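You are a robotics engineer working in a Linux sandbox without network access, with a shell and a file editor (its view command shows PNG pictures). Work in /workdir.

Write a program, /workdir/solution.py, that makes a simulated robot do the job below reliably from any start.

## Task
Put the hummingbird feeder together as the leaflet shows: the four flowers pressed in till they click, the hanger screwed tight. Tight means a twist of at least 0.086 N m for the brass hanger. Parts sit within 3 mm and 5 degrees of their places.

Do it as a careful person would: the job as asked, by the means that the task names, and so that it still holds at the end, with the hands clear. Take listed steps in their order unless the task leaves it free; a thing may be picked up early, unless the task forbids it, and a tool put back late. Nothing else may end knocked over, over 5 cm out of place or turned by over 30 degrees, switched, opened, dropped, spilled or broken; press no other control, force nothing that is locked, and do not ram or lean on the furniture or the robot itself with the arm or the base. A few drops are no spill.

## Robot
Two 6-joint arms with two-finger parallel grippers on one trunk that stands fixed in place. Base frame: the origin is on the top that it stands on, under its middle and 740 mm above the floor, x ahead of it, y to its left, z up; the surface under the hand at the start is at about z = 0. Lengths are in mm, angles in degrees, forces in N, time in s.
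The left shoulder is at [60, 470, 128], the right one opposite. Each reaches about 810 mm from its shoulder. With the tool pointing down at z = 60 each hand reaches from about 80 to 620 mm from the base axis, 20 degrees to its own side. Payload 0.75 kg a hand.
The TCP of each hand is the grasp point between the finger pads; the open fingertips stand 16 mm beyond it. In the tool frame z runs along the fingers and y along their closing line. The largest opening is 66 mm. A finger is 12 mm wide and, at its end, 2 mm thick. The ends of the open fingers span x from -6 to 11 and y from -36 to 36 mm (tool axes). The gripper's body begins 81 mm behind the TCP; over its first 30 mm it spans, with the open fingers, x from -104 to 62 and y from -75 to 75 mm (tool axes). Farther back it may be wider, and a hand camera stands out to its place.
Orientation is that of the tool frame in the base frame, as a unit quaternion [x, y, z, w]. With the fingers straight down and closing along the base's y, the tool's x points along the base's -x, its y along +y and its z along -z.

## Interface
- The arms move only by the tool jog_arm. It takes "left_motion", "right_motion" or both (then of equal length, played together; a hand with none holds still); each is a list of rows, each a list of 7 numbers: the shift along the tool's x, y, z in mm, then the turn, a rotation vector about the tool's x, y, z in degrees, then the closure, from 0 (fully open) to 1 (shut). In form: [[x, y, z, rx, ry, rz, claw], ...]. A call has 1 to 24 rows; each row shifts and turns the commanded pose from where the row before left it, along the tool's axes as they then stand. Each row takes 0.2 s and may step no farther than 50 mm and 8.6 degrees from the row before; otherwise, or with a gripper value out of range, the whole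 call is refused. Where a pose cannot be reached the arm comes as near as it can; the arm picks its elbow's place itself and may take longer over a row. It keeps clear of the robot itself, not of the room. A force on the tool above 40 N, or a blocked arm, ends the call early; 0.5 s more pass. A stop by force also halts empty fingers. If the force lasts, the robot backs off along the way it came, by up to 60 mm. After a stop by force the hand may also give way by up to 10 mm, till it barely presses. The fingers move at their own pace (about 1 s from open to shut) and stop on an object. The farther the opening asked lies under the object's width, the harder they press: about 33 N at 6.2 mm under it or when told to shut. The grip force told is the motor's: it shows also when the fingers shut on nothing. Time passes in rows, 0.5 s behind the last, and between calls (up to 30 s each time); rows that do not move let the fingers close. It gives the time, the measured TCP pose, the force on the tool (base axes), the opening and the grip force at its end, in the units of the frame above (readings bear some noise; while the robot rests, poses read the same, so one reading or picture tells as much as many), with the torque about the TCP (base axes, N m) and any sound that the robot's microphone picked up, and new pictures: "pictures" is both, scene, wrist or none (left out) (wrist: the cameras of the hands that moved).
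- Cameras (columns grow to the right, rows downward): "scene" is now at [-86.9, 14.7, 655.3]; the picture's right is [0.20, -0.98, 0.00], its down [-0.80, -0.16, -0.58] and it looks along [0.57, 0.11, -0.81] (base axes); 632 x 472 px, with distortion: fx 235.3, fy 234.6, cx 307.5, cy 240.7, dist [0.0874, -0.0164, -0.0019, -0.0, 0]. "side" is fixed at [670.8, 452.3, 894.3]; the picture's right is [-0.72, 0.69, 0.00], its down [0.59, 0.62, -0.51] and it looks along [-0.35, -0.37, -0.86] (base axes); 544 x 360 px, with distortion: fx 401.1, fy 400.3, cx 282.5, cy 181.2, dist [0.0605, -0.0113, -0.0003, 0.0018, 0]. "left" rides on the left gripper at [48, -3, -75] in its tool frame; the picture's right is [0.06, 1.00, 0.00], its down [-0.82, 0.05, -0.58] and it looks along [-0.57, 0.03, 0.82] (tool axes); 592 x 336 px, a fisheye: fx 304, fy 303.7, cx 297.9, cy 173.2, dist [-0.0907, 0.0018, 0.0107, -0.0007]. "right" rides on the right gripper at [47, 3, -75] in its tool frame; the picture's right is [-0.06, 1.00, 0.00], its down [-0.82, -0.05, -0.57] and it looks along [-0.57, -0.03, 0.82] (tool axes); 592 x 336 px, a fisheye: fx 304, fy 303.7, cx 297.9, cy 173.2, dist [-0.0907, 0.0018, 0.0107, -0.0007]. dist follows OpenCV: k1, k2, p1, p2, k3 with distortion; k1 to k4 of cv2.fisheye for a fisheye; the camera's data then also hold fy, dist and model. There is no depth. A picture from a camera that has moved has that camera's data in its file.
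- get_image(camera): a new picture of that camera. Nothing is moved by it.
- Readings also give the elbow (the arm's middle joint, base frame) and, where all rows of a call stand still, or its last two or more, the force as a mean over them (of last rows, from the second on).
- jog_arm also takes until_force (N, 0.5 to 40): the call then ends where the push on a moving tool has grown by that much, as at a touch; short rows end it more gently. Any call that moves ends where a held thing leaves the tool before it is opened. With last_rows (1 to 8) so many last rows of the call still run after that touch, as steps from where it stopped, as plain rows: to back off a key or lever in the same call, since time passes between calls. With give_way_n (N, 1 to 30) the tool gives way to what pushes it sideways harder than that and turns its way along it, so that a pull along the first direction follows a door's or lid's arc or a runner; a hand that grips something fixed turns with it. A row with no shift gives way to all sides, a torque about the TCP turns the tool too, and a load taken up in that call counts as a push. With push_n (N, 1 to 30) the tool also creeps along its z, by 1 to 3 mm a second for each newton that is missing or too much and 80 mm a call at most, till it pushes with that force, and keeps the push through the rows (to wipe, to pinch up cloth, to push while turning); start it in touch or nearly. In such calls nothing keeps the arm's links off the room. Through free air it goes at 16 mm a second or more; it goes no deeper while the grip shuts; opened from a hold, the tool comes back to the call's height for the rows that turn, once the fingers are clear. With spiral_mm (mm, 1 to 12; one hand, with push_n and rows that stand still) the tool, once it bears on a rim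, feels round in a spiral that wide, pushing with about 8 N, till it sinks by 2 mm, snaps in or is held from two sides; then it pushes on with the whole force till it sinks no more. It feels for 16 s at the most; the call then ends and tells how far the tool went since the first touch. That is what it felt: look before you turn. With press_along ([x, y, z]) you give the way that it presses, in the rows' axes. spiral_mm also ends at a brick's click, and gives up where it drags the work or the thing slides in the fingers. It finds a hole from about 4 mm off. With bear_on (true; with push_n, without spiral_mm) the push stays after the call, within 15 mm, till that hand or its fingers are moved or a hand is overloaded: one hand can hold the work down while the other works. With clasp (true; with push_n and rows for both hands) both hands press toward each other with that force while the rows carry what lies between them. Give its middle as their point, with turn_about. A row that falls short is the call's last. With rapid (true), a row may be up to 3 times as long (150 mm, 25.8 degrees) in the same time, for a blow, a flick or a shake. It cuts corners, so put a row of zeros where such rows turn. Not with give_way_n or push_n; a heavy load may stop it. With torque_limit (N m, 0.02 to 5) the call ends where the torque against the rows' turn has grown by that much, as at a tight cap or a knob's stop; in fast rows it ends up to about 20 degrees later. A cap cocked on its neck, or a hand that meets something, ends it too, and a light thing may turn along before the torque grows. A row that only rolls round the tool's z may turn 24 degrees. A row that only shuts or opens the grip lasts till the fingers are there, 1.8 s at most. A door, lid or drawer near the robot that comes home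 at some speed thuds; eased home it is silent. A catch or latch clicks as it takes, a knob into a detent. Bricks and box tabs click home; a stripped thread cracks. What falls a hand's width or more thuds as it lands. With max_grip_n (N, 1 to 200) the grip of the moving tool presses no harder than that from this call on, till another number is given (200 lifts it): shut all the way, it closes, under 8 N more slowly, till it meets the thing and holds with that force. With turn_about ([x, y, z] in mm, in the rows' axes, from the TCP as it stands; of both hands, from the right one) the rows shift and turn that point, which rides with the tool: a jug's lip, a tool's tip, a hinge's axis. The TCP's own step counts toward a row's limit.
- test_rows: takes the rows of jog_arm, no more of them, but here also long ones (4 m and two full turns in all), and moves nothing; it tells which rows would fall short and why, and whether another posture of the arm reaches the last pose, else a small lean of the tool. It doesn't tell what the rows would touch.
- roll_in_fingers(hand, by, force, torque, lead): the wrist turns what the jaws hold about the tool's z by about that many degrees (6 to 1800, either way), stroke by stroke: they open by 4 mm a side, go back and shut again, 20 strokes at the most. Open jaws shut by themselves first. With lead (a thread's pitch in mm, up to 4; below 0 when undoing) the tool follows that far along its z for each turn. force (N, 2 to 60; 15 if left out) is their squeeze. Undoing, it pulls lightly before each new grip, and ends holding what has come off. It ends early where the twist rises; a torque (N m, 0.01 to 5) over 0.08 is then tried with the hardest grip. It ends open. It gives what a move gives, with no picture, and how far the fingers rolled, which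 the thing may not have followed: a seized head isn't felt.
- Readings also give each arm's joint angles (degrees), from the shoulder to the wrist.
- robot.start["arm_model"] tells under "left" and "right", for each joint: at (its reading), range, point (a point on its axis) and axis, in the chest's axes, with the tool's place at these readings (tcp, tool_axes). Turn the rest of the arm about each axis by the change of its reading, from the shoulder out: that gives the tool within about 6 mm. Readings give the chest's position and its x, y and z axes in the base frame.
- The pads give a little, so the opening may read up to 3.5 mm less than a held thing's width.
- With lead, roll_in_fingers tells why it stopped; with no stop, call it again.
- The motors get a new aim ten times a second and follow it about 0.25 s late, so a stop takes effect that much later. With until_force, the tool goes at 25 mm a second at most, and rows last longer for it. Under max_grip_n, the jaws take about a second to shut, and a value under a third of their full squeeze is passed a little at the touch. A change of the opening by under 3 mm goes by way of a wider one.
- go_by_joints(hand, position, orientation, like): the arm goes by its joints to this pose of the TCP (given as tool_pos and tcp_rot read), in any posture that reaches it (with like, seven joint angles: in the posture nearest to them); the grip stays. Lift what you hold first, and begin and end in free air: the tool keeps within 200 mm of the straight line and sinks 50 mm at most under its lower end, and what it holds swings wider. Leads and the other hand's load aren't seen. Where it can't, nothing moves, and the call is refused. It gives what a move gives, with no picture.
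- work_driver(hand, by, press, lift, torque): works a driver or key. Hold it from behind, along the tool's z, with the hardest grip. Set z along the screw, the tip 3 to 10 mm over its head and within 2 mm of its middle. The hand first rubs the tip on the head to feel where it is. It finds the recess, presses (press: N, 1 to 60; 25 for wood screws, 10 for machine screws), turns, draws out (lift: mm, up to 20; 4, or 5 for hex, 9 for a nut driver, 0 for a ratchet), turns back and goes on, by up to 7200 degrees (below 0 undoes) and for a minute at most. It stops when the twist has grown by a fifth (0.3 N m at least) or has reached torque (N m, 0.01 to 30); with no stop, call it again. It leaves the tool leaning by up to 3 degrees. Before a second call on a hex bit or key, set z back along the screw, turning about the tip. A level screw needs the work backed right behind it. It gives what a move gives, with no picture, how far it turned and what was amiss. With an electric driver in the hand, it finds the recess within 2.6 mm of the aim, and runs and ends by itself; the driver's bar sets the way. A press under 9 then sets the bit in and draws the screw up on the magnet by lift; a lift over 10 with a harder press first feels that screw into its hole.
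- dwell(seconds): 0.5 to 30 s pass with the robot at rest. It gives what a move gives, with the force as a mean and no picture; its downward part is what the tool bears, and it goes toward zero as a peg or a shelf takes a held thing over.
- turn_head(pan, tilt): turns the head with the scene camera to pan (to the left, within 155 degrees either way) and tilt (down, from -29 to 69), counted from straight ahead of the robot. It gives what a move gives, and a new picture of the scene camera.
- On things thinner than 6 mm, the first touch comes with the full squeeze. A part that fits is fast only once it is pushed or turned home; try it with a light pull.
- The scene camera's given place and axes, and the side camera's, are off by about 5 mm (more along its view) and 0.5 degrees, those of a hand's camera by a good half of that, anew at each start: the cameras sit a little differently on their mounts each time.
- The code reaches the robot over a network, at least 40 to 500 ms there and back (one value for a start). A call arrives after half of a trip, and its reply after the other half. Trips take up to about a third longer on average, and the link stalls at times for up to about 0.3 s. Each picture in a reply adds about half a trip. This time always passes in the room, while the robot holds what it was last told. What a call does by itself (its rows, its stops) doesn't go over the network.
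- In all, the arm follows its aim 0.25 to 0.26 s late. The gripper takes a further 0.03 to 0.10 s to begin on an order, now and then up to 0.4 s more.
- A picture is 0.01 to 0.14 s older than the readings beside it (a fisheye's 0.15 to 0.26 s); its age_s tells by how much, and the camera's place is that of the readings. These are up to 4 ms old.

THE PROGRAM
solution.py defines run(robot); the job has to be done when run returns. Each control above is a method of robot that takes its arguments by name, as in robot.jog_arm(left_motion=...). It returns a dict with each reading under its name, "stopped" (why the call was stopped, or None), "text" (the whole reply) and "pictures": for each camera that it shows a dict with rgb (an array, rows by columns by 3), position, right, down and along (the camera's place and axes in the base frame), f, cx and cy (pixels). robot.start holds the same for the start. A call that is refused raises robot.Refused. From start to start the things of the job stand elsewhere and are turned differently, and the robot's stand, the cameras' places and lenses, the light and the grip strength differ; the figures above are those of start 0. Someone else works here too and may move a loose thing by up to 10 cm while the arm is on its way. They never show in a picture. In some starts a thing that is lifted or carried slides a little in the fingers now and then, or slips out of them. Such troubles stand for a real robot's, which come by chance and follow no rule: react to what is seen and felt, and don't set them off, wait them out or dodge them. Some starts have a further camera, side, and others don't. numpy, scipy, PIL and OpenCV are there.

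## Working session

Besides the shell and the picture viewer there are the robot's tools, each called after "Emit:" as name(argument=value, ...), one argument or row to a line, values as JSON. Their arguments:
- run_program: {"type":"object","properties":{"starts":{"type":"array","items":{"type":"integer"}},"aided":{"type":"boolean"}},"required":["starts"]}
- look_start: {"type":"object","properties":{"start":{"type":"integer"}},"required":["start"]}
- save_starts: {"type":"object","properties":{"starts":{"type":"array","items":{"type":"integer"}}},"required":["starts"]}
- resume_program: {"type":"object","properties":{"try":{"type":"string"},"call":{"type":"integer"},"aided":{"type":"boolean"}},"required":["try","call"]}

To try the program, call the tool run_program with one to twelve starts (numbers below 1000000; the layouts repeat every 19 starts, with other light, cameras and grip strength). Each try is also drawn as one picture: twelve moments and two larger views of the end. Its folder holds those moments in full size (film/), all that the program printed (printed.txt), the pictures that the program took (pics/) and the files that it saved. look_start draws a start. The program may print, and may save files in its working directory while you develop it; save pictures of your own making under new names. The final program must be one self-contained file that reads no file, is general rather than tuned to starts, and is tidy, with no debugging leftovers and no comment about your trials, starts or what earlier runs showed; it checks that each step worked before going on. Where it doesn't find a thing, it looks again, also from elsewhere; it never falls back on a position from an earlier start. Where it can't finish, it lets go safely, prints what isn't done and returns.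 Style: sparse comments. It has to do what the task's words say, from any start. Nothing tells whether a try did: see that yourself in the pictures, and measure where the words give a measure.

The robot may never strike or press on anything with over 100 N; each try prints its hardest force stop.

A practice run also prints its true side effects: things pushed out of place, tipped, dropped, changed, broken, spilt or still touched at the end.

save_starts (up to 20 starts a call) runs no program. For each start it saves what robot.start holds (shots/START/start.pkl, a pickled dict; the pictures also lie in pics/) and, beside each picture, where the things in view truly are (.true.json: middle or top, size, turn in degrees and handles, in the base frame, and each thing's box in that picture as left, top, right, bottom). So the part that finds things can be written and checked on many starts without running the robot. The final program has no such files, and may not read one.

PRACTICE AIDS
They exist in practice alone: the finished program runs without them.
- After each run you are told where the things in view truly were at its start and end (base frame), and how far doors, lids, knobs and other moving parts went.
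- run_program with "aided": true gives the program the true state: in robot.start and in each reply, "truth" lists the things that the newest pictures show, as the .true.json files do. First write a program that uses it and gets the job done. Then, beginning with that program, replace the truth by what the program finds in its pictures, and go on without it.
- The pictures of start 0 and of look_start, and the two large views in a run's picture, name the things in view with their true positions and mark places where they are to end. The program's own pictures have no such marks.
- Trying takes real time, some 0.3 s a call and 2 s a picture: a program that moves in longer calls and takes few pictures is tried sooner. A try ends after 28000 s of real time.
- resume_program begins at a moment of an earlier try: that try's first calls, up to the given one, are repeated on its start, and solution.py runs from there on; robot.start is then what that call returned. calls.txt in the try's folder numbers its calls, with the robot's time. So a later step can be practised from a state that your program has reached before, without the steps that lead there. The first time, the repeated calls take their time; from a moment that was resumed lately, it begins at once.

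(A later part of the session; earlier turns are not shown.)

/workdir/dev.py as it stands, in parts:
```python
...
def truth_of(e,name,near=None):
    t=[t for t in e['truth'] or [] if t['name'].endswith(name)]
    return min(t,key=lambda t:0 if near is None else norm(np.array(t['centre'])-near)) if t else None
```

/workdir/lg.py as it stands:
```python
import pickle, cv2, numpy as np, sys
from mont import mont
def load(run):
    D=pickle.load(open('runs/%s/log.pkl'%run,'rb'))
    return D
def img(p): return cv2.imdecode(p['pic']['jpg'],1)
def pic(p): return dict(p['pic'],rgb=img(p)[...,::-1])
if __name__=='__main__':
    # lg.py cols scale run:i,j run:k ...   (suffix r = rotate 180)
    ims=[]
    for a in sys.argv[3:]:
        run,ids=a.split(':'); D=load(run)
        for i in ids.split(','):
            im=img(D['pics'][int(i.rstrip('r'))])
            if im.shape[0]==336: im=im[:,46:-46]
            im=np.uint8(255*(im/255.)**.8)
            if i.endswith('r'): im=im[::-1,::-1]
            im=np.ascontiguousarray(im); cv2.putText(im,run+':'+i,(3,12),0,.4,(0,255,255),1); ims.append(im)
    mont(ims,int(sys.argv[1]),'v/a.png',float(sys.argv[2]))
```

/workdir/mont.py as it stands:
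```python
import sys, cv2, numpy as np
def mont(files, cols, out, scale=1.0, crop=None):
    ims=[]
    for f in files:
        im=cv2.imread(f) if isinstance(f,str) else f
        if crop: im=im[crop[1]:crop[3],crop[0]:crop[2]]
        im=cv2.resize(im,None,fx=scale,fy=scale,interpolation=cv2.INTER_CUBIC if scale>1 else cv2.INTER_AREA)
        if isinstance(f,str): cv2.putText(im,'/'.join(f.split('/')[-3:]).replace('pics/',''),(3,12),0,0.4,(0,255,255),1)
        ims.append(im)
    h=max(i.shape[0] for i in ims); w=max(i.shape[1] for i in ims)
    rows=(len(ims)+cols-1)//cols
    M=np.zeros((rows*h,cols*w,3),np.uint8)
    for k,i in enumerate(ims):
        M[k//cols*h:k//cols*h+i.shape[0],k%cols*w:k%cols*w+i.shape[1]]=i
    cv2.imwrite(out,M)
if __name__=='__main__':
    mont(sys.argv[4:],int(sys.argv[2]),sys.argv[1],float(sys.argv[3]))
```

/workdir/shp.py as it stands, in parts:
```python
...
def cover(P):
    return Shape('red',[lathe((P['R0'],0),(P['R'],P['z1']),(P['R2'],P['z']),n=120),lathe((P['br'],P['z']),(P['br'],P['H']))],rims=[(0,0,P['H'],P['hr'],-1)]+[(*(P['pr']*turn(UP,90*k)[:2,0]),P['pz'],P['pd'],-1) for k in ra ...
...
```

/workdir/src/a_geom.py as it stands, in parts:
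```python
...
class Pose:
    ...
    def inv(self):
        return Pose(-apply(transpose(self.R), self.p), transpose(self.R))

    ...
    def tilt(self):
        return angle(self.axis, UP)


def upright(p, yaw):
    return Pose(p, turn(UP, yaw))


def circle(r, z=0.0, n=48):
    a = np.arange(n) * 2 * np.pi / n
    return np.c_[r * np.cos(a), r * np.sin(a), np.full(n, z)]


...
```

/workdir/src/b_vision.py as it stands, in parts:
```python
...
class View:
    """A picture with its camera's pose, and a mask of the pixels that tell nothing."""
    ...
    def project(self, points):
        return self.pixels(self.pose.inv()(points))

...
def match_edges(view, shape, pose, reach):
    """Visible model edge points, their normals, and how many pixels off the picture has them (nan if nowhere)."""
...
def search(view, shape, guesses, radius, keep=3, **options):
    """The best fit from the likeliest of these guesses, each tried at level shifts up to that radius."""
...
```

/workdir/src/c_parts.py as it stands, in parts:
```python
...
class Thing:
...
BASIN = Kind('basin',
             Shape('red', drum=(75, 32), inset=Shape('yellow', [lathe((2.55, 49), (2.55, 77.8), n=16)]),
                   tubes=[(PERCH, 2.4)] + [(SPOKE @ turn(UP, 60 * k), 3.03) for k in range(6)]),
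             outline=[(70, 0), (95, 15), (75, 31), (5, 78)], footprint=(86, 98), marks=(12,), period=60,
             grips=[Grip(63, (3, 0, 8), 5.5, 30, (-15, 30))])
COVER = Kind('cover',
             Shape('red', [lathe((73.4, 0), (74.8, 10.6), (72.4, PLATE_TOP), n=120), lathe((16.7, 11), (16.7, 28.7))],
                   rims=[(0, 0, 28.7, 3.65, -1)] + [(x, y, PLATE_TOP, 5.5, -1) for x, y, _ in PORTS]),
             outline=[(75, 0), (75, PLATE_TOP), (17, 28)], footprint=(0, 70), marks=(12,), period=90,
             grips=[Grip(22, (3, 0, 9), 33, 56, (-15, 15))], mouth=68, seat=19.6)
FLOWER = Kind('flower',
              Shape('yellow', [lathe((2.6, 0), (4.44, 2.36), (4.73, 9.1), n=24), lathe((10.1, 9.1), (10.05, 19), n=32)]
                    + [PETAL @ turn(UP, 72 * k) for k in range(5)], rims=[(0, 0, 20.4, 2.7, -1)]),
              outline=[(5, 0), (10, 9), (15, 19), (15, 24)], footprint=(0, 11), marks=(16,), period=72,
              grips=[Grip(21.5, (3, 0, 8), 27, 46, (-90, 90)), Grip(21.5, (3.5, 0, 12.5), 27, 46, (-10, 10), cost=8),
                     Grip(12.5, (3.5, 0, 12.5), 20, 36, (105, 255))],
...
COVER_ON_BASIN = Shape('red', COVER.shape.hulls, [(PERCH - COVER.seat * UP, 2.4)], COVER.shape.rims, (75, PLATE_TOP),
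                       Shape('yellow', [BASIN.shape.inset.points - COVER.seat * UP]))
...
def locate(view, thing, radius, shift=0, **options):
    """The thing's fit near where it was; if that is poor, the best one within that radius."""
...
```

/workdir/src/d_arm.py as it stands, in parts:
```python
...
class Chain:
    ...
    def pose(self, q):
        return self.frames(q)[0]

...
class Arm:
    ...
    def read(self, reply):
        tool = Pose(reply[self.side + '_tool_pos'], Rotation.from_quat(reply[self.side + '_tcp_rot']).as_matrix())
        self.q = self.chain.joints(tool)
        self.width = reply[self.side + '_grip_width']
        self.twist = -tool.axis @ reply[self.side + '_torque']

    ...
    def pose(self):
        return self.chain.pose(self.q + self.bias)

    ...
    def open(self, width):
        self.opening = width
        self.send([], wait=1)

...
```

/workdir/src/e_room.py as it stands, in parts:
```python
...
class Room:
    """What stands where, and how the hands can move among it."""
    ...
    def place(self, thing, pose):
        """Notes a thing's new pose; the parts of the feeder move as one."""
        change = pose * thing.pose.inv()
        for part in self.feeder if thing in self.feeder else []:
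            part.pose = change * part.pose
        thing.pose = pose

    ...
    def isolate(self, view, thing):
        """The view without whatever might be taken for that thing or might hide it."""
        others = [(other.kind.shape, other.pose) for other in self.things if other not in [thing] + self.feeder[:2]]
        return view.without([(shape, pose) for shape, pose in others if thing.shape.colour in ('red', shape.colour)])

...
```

```bash
cd /workdir; ls runs/018_start3011 runs/018_start3011/pics | head -20; ls runs/018_start3011/pics | wc -l; sed -n '1,3p;225,300p' runs/018_start3011/calls.txt | cut -c1-140; cat runs/018_start3011/pics/$(ls runs/018_start3011/pics | grep json | sed -n 60p) | head -c 900
```

```text
runs/018_start3011:
calls.txt
film
film.png
pics
printed.txt
solution.py

runs/018_start3011/pics:
000_left.json
000_left.png
000_right.json
000_right.png
000_scene.json
000_scene.png
000_side.json
000_side.png
006_left.json
006_left.png
007_right.json
310
1 4.2 s jog_arm
2 5.3 s go_by_joints
3 8.0 s jog_arm
225 382.8 s get_image
226 383.4 s get_image
227 388.0 s jog_arm
228 392.3 s jog_arm
229 393.6 s turn_head
230 398.4 s jog_arm
231 398.8 s get_image
232 401.1 s jog_arm
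233 401.4 s get_image
234 403.4 s jog_arm
235 405.1 s jog_arm
236 406.7 s jog_arm
237 408.4 s jog_arm
238 410.1 s jog_arm
239 411.1 s jog_arm
240 413.8 s jog_arm
241 417.6 s jog_arm
242 418.0 s get_image
243 418.6 s get_image
244 422.6 s jog_arm
245 427.1 s jog_arm
246 428.4 s turn_head
247 433.0 s jog_arm
248 433.3 s get_image
249 435.6 s jog_arm
250 436.0 s get_image
251 438.0 s jog_arm
252 439.7 s jog_arm
253 441.4 s jog_arm
254 443.0 s jog_arm
255 444.7 s jog_arm
256 445.8 s jog_arm
257 448.4 s jog_arm
258 452.0 s jog_arm
259 452.3 s get_image
260 452.9 s get_image
261 456.7 s jog_arm
262 461.1 s jog_arm
263 462.4 s turn_head
264 467.0 s jog_arm
265 467.3 s get_image
266 469.6 s jog_arm
267 469.9 s get_image
268 472.0 s jog_arm
269 473.7 s jog_arm
270 475.3 s jog_arm
271 477.0 s jog_arm
272 478.6 s jog_arm
273 479.6 s jog_arm
274 482.3 s jog_arm
275 487.5 s jog_arm
276 487.9 s get_image
277 488.4 s get_image
278 493.9 s jog_arm
279 498.2 s jog_arm
280 499.6 s turn_head
281 504.1 s jog_arm
282 504.5 s get_image
283 506.8 s jog_arm
284 507.1 s get_image
285 509.2 s jog_arm
286 510.8 s jog_arm
287 512.5 s jog_arm
288 514.1 s jog_arm
289 515.8 s jog_arm
290 517.3 s jog_arm
291 520.0 s jog_arm
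292 525.2 s jog_arm
293 525.6 s get_image
294 526.1 s get_image
295 531.6 s jog_arm
296 535.9 s jog_arm
297 537.2 s turn_head
298 541.9 s jog_arm
299 542.2 s get_image
300 544.5 s jog_arm
{"position": [-85.9, 0.0, 654.8], "right": [0.0001, -1.0, 0.0], "down": [-0.8187, -0.0001, -0.5743], "along": [0.5743, 0.0001, -0.8187], "f": 284.2, "cx": 307.5, "cy": 240.7, "fy": 283.3, "dist": [0.0874, -0.0164, -0.0019, -0.0, 0], "model": "radial", "age_s": 0.049}
```

View /workdir/runs/018_start3011/film.png

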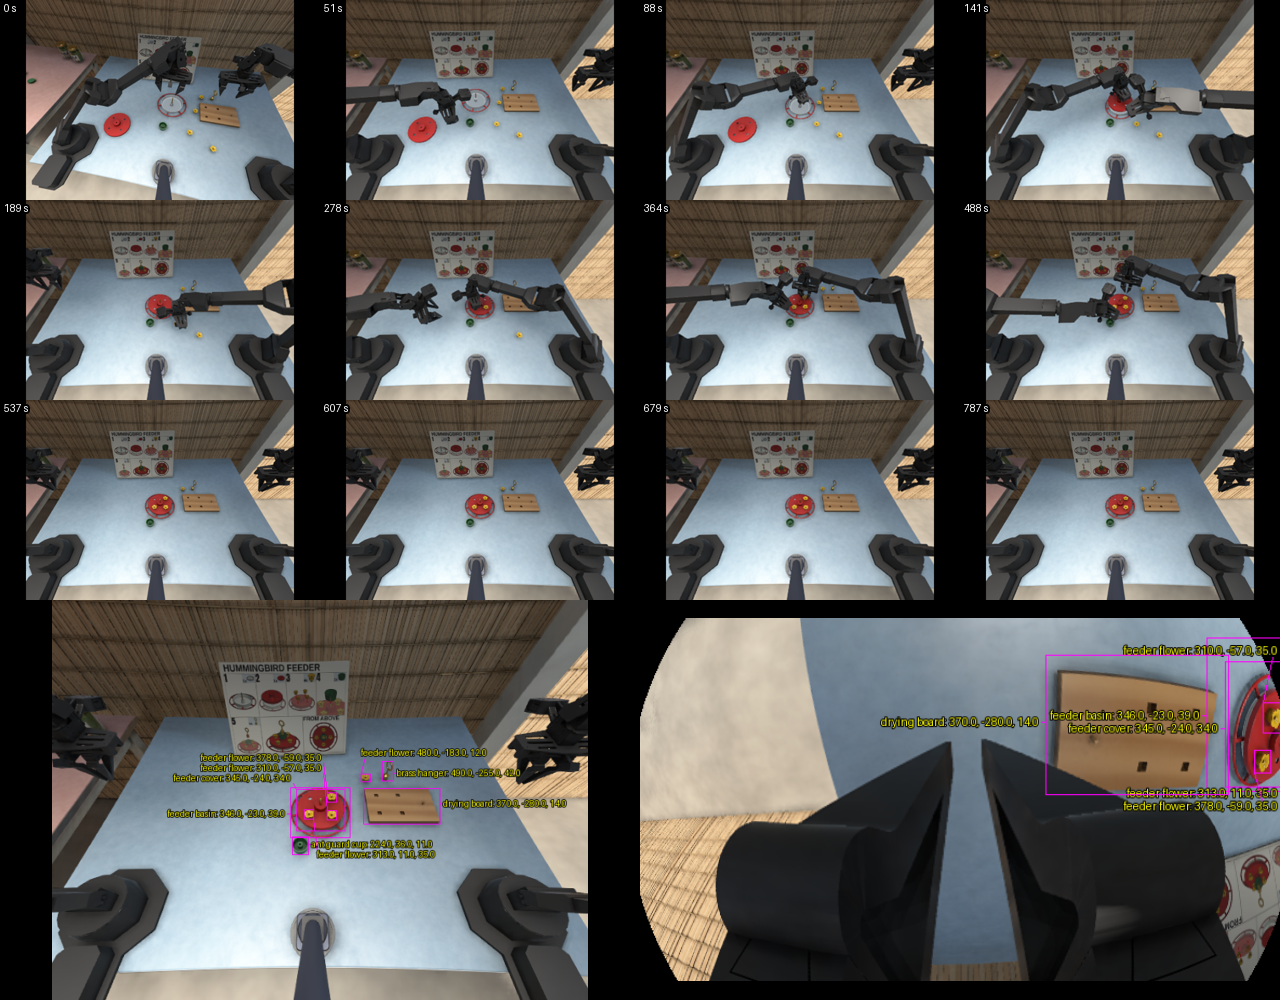

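```bash
cd /workdir; ls runs/018_start3011/pics | grep png | sed -n '72,112p' | tr '\n' ' '; cat > t39.py <<'EOF'
from dev import *
from PIL import Image
def load(f):
    p=json.load(open(f[:-3]+'json')); p['rgb']=np.array(Image.open(f).convert('RGB')); return View(p)
d='runs/018_start3011/pics/'; ims=[]
room=Room([]); basin=Thing(BASIN,upright([346,-23,0],162)); cover=Thing(COVER,upright([345,-24,19.6],133)); cover.shape=COVER_ON_BASIN
fl=[Thing(FLOWER,upright([x,y,23],a)) for x,y,a in((313,11,100),(310,-57,-101),(378,-59,-122))]; room.feeder=[basin,cover]+fl
for f in sys.argv[1:]:
    v=load(glob.glob(d+f+'*.png')[0]); im=np.uint8(v.rgb[...,::-1]); im=cv2.resize(im,None,fx=2,fy=2,interpolation=cv2.INTER_CUBIC)
    c=locate(v,cover,40,slack=15,tilt=5,spin=10); old=cover.pose; room.place(cover,c.pose)
    c=locate(room.isolate(v,cover),cover,10,slack=6,tilt=3,spin=10); room.place(cover,c.pose); print(f,'cover %.2f/%d'%(c.share,c.count),c.pose.p,c.pose.tilt.round(1))
    for t in [cover]+fl:
        r=c if t is cover else search(room.isolate(v,t),t.shape,[t.pose*upright([0,0,0],a) for a in range(0,72,12)],6,slack=6,tilt=10,spin=10)
        if t is not cover: print('    flower %.2f/%d'%(r.share,r.count),(c.pose.inv()*r.pose).p,(c.pose.inv()*r.pose).tilt.round(1),round(r.pose.yaw%72))
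        X,D,off=match_edges(v,t.shape,r.pose,2)
        for p,o in zip(v.project(r.pose(X)),off): cv2.circle(im,tuple(np.int32((p*2+.5)*16)),18,(0,255,0) if abs(o)<1 else (255,0,255),-1,cv2.LINE_AA,4)
    room.place(cover,old); ims.append(cv2.resize(im,None,fx=.7,fy=.7,interpolation=cv2.INTER_AREA))
cv2.imwrite('v/s.png',np.vstack([np.hstack(ims[i:i+2]) for i in range(0,len(ims),2)]))
EOF
```

```text
183_left.png 185_right.png 186_left.png 189_right.png 190_left.png 203_scene.png 205_left.png 207_left.png 214_left.png 215_right.png 218_scene.png 220_right.png 222_right.png 224_right.png 227_right.png 231_right.png 232_left.png 234_right.png 235_left.png 240_right.png 241_left.png 243_right.png 245_left.png 247_right.png 248_left.png 253_right.png 254_left.png 259_right.png 260_left.png 264_scene.png 266_right.png 268_right.png 278_right.png 279_left.png 282_scene.png 284_right.png 286_right.png 296_right.png 297_left.png 300_scene.png 302_right.png 
```

```bash
cd /workdir; python3 t39.py 253 254 259 260 278 279
```

```text
253 cover 0.69/198 [348.72 -23.53  18.33] 0.6
    flower 0.00/0 [47.42 -0.47  3.4 ] 0.0 57
    flower 0.00/0 [-0.26 48.1   3.4 ] 0.0 12
    flower 0.83/104 [-47.48   0.47   5.61] 1.9 10
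254 cover 0.94/283 [342.58 -28.85  25.71] 5.2
    flower 1.00/58 [49.86  0.04  7.28] 0.1 18
    flower 0.89/47 [-0.98 48.19  3.86] 2.1 33
    flower 0.52/16 [-56.69   5.67   1.85] 9.9 22
259 cover 0.92/450 [349.53 -25.33  17.59] 0.6
    flower 0.00/0 [47.42 -0.47  3.4 ] 0.0 47
    flower 0.00/0 [-0.26 48.1   3.4 ] 0.0 50
    flower 0.99/88 [-45.76   0.43   8.22] 0.8 10
260 cover 0.90/272 [342.86 -28.52  25.8 ] 5.2
    flower 0.98/58 [48.87  0.97  6.6 ] 1.8 18
    flower 0.92/45 [-2.26 48.91  3.21] 1.6 34
    flower 0.43/15 [-47.62  -0.1    3.11] 2.0 15
278 cover 0.98/383 [346.55 -26.56  18.82] 1.1
    flower 0.00/0 [47.42 -0.47  3.4 ] 0.0 24
    flower 0.93/56 [-9.17 46.29  7.5 ] 1.2 30
    flower 0.92/69 [-47.16  -7.48   7.43] 1.5 9
279 cover 0.88/295 [351.07 -30.32  32.22] 4.7
    flower 0.98/51 [48.93  0.09  5.49] 1.5 18
    flower 0.81/35 [-1.48 48.89  2.61] 1.7 36
    flower 0.38/11 [-47.53  -1.02   3.23] 4.8 17
```

View /workdir/v/s.png

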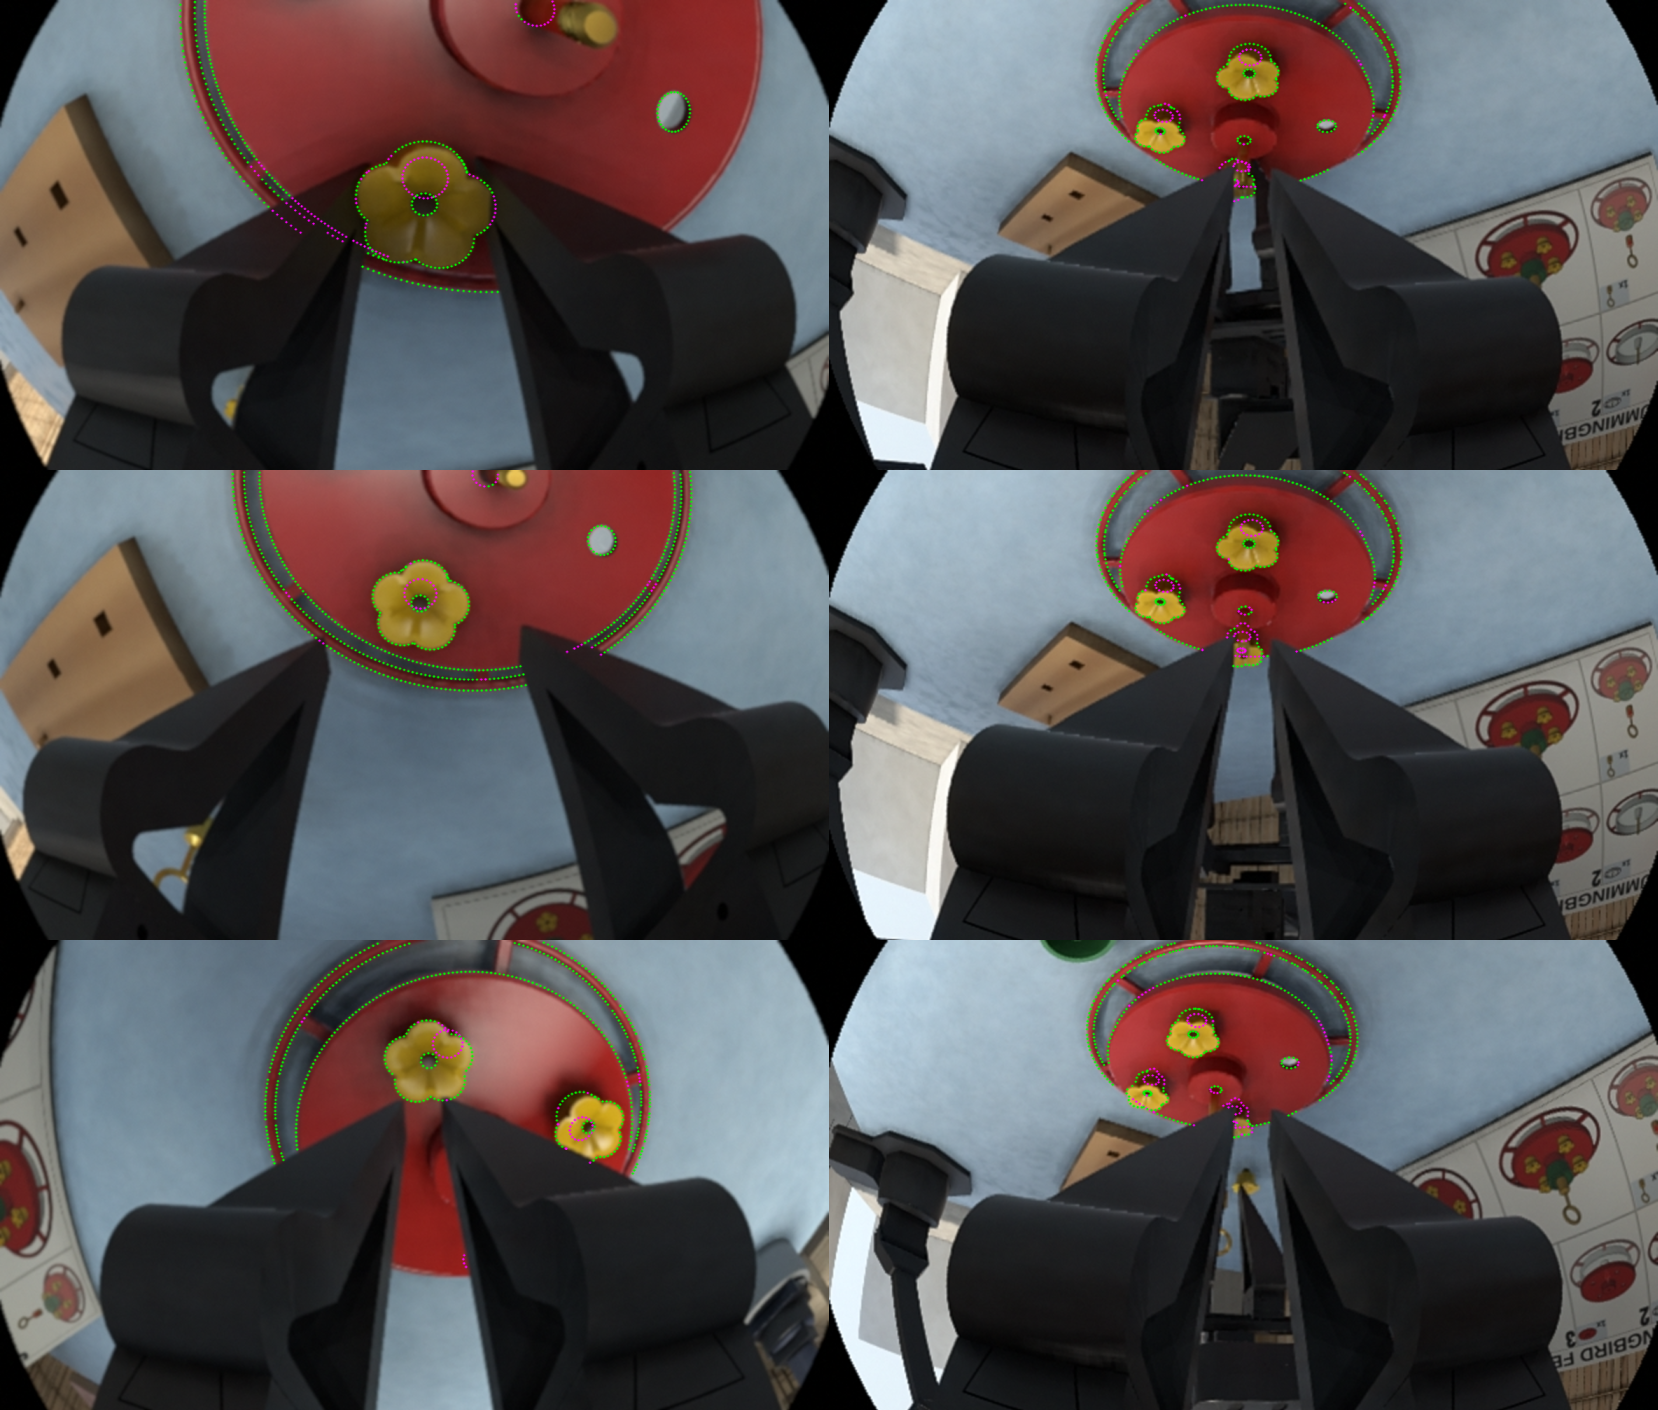

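```bash
cd /workdir; ls runs/018_start3008/pics | grep png | sed 's/.png//' | tr '\n' ' ' | cut -c1-2600; grep -A3 "make_fast flower" runs/017_start204/notes.txt runs/016*/notes.txt | grep -c reach_for; python3 - <<'EOF'
from dev import *
import re
for f in sorted(glob.glob('runs/01[567]_*/notes.txt')):
    s=open(f).read(); n=len(re.findall(r'>> .*snap',s))
    if n!=4: print(f,n)
    for m in re.finditer(r'p(\d+)\]\s+make_fast flower<([-\d.]+) ([-\d.]+)',s):
        L=pickle.load(open(f[:-9]+'log.pkl','rb')); e=L['pics'][int(m[1])+1]; print(f,truth_of(e,'flower',np.array([float(m[2]),float(m[3]),35]))['centre'])
EOF
```

```text
000_left 000_right 000_scene 000_side 006_left 007_right 008_scene 010_right 014_left 015_right 019_left 020_right 024_left 025_right 029_scene 031_left 034_left 036_right 039_right 041_right 044_right 048_right 050_right 052_right 057_right 060_right 069_scene 071_left 074_left 076_left 078_left 082_left 086_left 087_right 089_left 090_right 092_left 093_right 096_left 097_right 104_left 105_right 109_scene 111_right 113_right 116_right 119_right 123_right 124_left 126_right 127_left 133_right 134_left 139_right 140_left 144_scene 146_right 151_scene 153_right 155_right 157_right 160_right 162_right 164_right 166_right 170_right 173_right 174_left 177_right 178_left 183_right 184_left 190_right 191_left 194_scene 196_right 198_right 200_right 203_right 205_right 207_right 210_right 214_right 215_left 217_right 218_left 222_right 223_left 227_right 228_left 233_right 234_left 238_right 239_left 241_right 242_left 244_right 245_left 249_right 250_left 252_right 253_left 256_right 257_left 262_right 263_left 268_right 269_left 273_scene 275_right 277_right 279_right 281_left 284_left 286_right 288_left 290_left 292_right 294_left 296_right 299_left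 301_right 303_left 305_right 307_left 309_right 311_left 313_left 316_right 318_left 320_right 322_left 324_right 326_left 329_scene 331_right 333_right 335_right 337_left 339_left 341_right 344_left 346_left 348_right 350_left 352_right 354_left 356_right 358_left 360_right 363_left 365_right 367_left 369_left 371_right 373_left 375_right 377_left 379_right 381_left 385_scene 387_right 389_right 391_right 393_left 395_left 397_right 400_left 402_left 404_right 406_left 408_right 410_left 412_right 414_left 417_right 419_left 421_right 423_left 425_left 427_right 429_left 432_right 434_left 436_right 438_left 441_scene 443_right 445_right 447_right 449_right 453_right 456_right 457_left 459_right 460_left 465_right 466_left 470_right 471_left 476_right 477_left 482_right 483_left 487_scene 489_left 491_left 493_left 496_left 499_left 500_right 502_left 503_right 505_left 506_right 512_left 513_right 517_scene 519_right 521_right 523_right 526_right 529_right 530_left 532_right 533_left 537_right 538_left 540_right 541_left 546_right 547_left 549_right 550_left 553_right 554_left 559_right 560_left 571_right 583_right 595_right 608_right 621_right 635_right 649_right 661_right 672_right 675_right 676_left 
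5
runs/016_start121/notes.txt [180.0, 47.0, 36.0]
runs/016_start126/notes.txt [175.0, 22.0, 36.0]
runs/016_start128/notes.txt [225.0, 21.0, 36.0]
runs/016_start131/notes.txt [260.0, -55.0, 36.0]
runs/017_start204/notes.txt [171.0, 48.0, 36.0]
```

```bash
cd /workdir; ls; wc -l src/*.py; ls runs | tail -30
```

```text
__pycache__
an1.py
build.sh
dev.py
e1.py
exp
kin.py
lg.py
mk.sh
mock.py
mont.py
obs.pkl
old
pics
plot.py
runs
shots
show.py
shp.py
sk.sh
solution.py
src
start0
sub.py
summ.py
t1.py
t10.py
t11.py
t12.py
t13.py
t14.py
t15.py
t16.py
t17.py
t18.py
t19.py
t2.py
t20.py
t21.py
t22.py
t23.py
t24.py
t25.py
t26.py
t27.py
t28.py
t29.py
t3.py
t30.py
t31.py
t32.py
t33.py
t34.py
t35.py
t36.py
t37.py
t38.py
t39.py
t4.py
t5.py
t6.py
t7.py
t8.py
t9.py
v
  149 src/a_geom.py
  293 src/b_vision.py
  162 src/c_parts.py
  313 src/d_arm.py
  341 src/e_room.py
  109 src/f_plan.py
  434 src/g_job.py
 1801 total
016_start126
016_start128
016_start131
016_start133
016_start134
016_start136
017_start191
017_start192
017_start193
017_start194
017_start196
017_start198
017_start200
017_start201
017_start203
017_start204
017_start206
017_start207
018_start3002
018_start3003
018_start3004
018_start3005
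018_start3006
018_start3007
018_start3008
018_start3009
018_start3010
018_start3011
018_start3012
018_start3013
```

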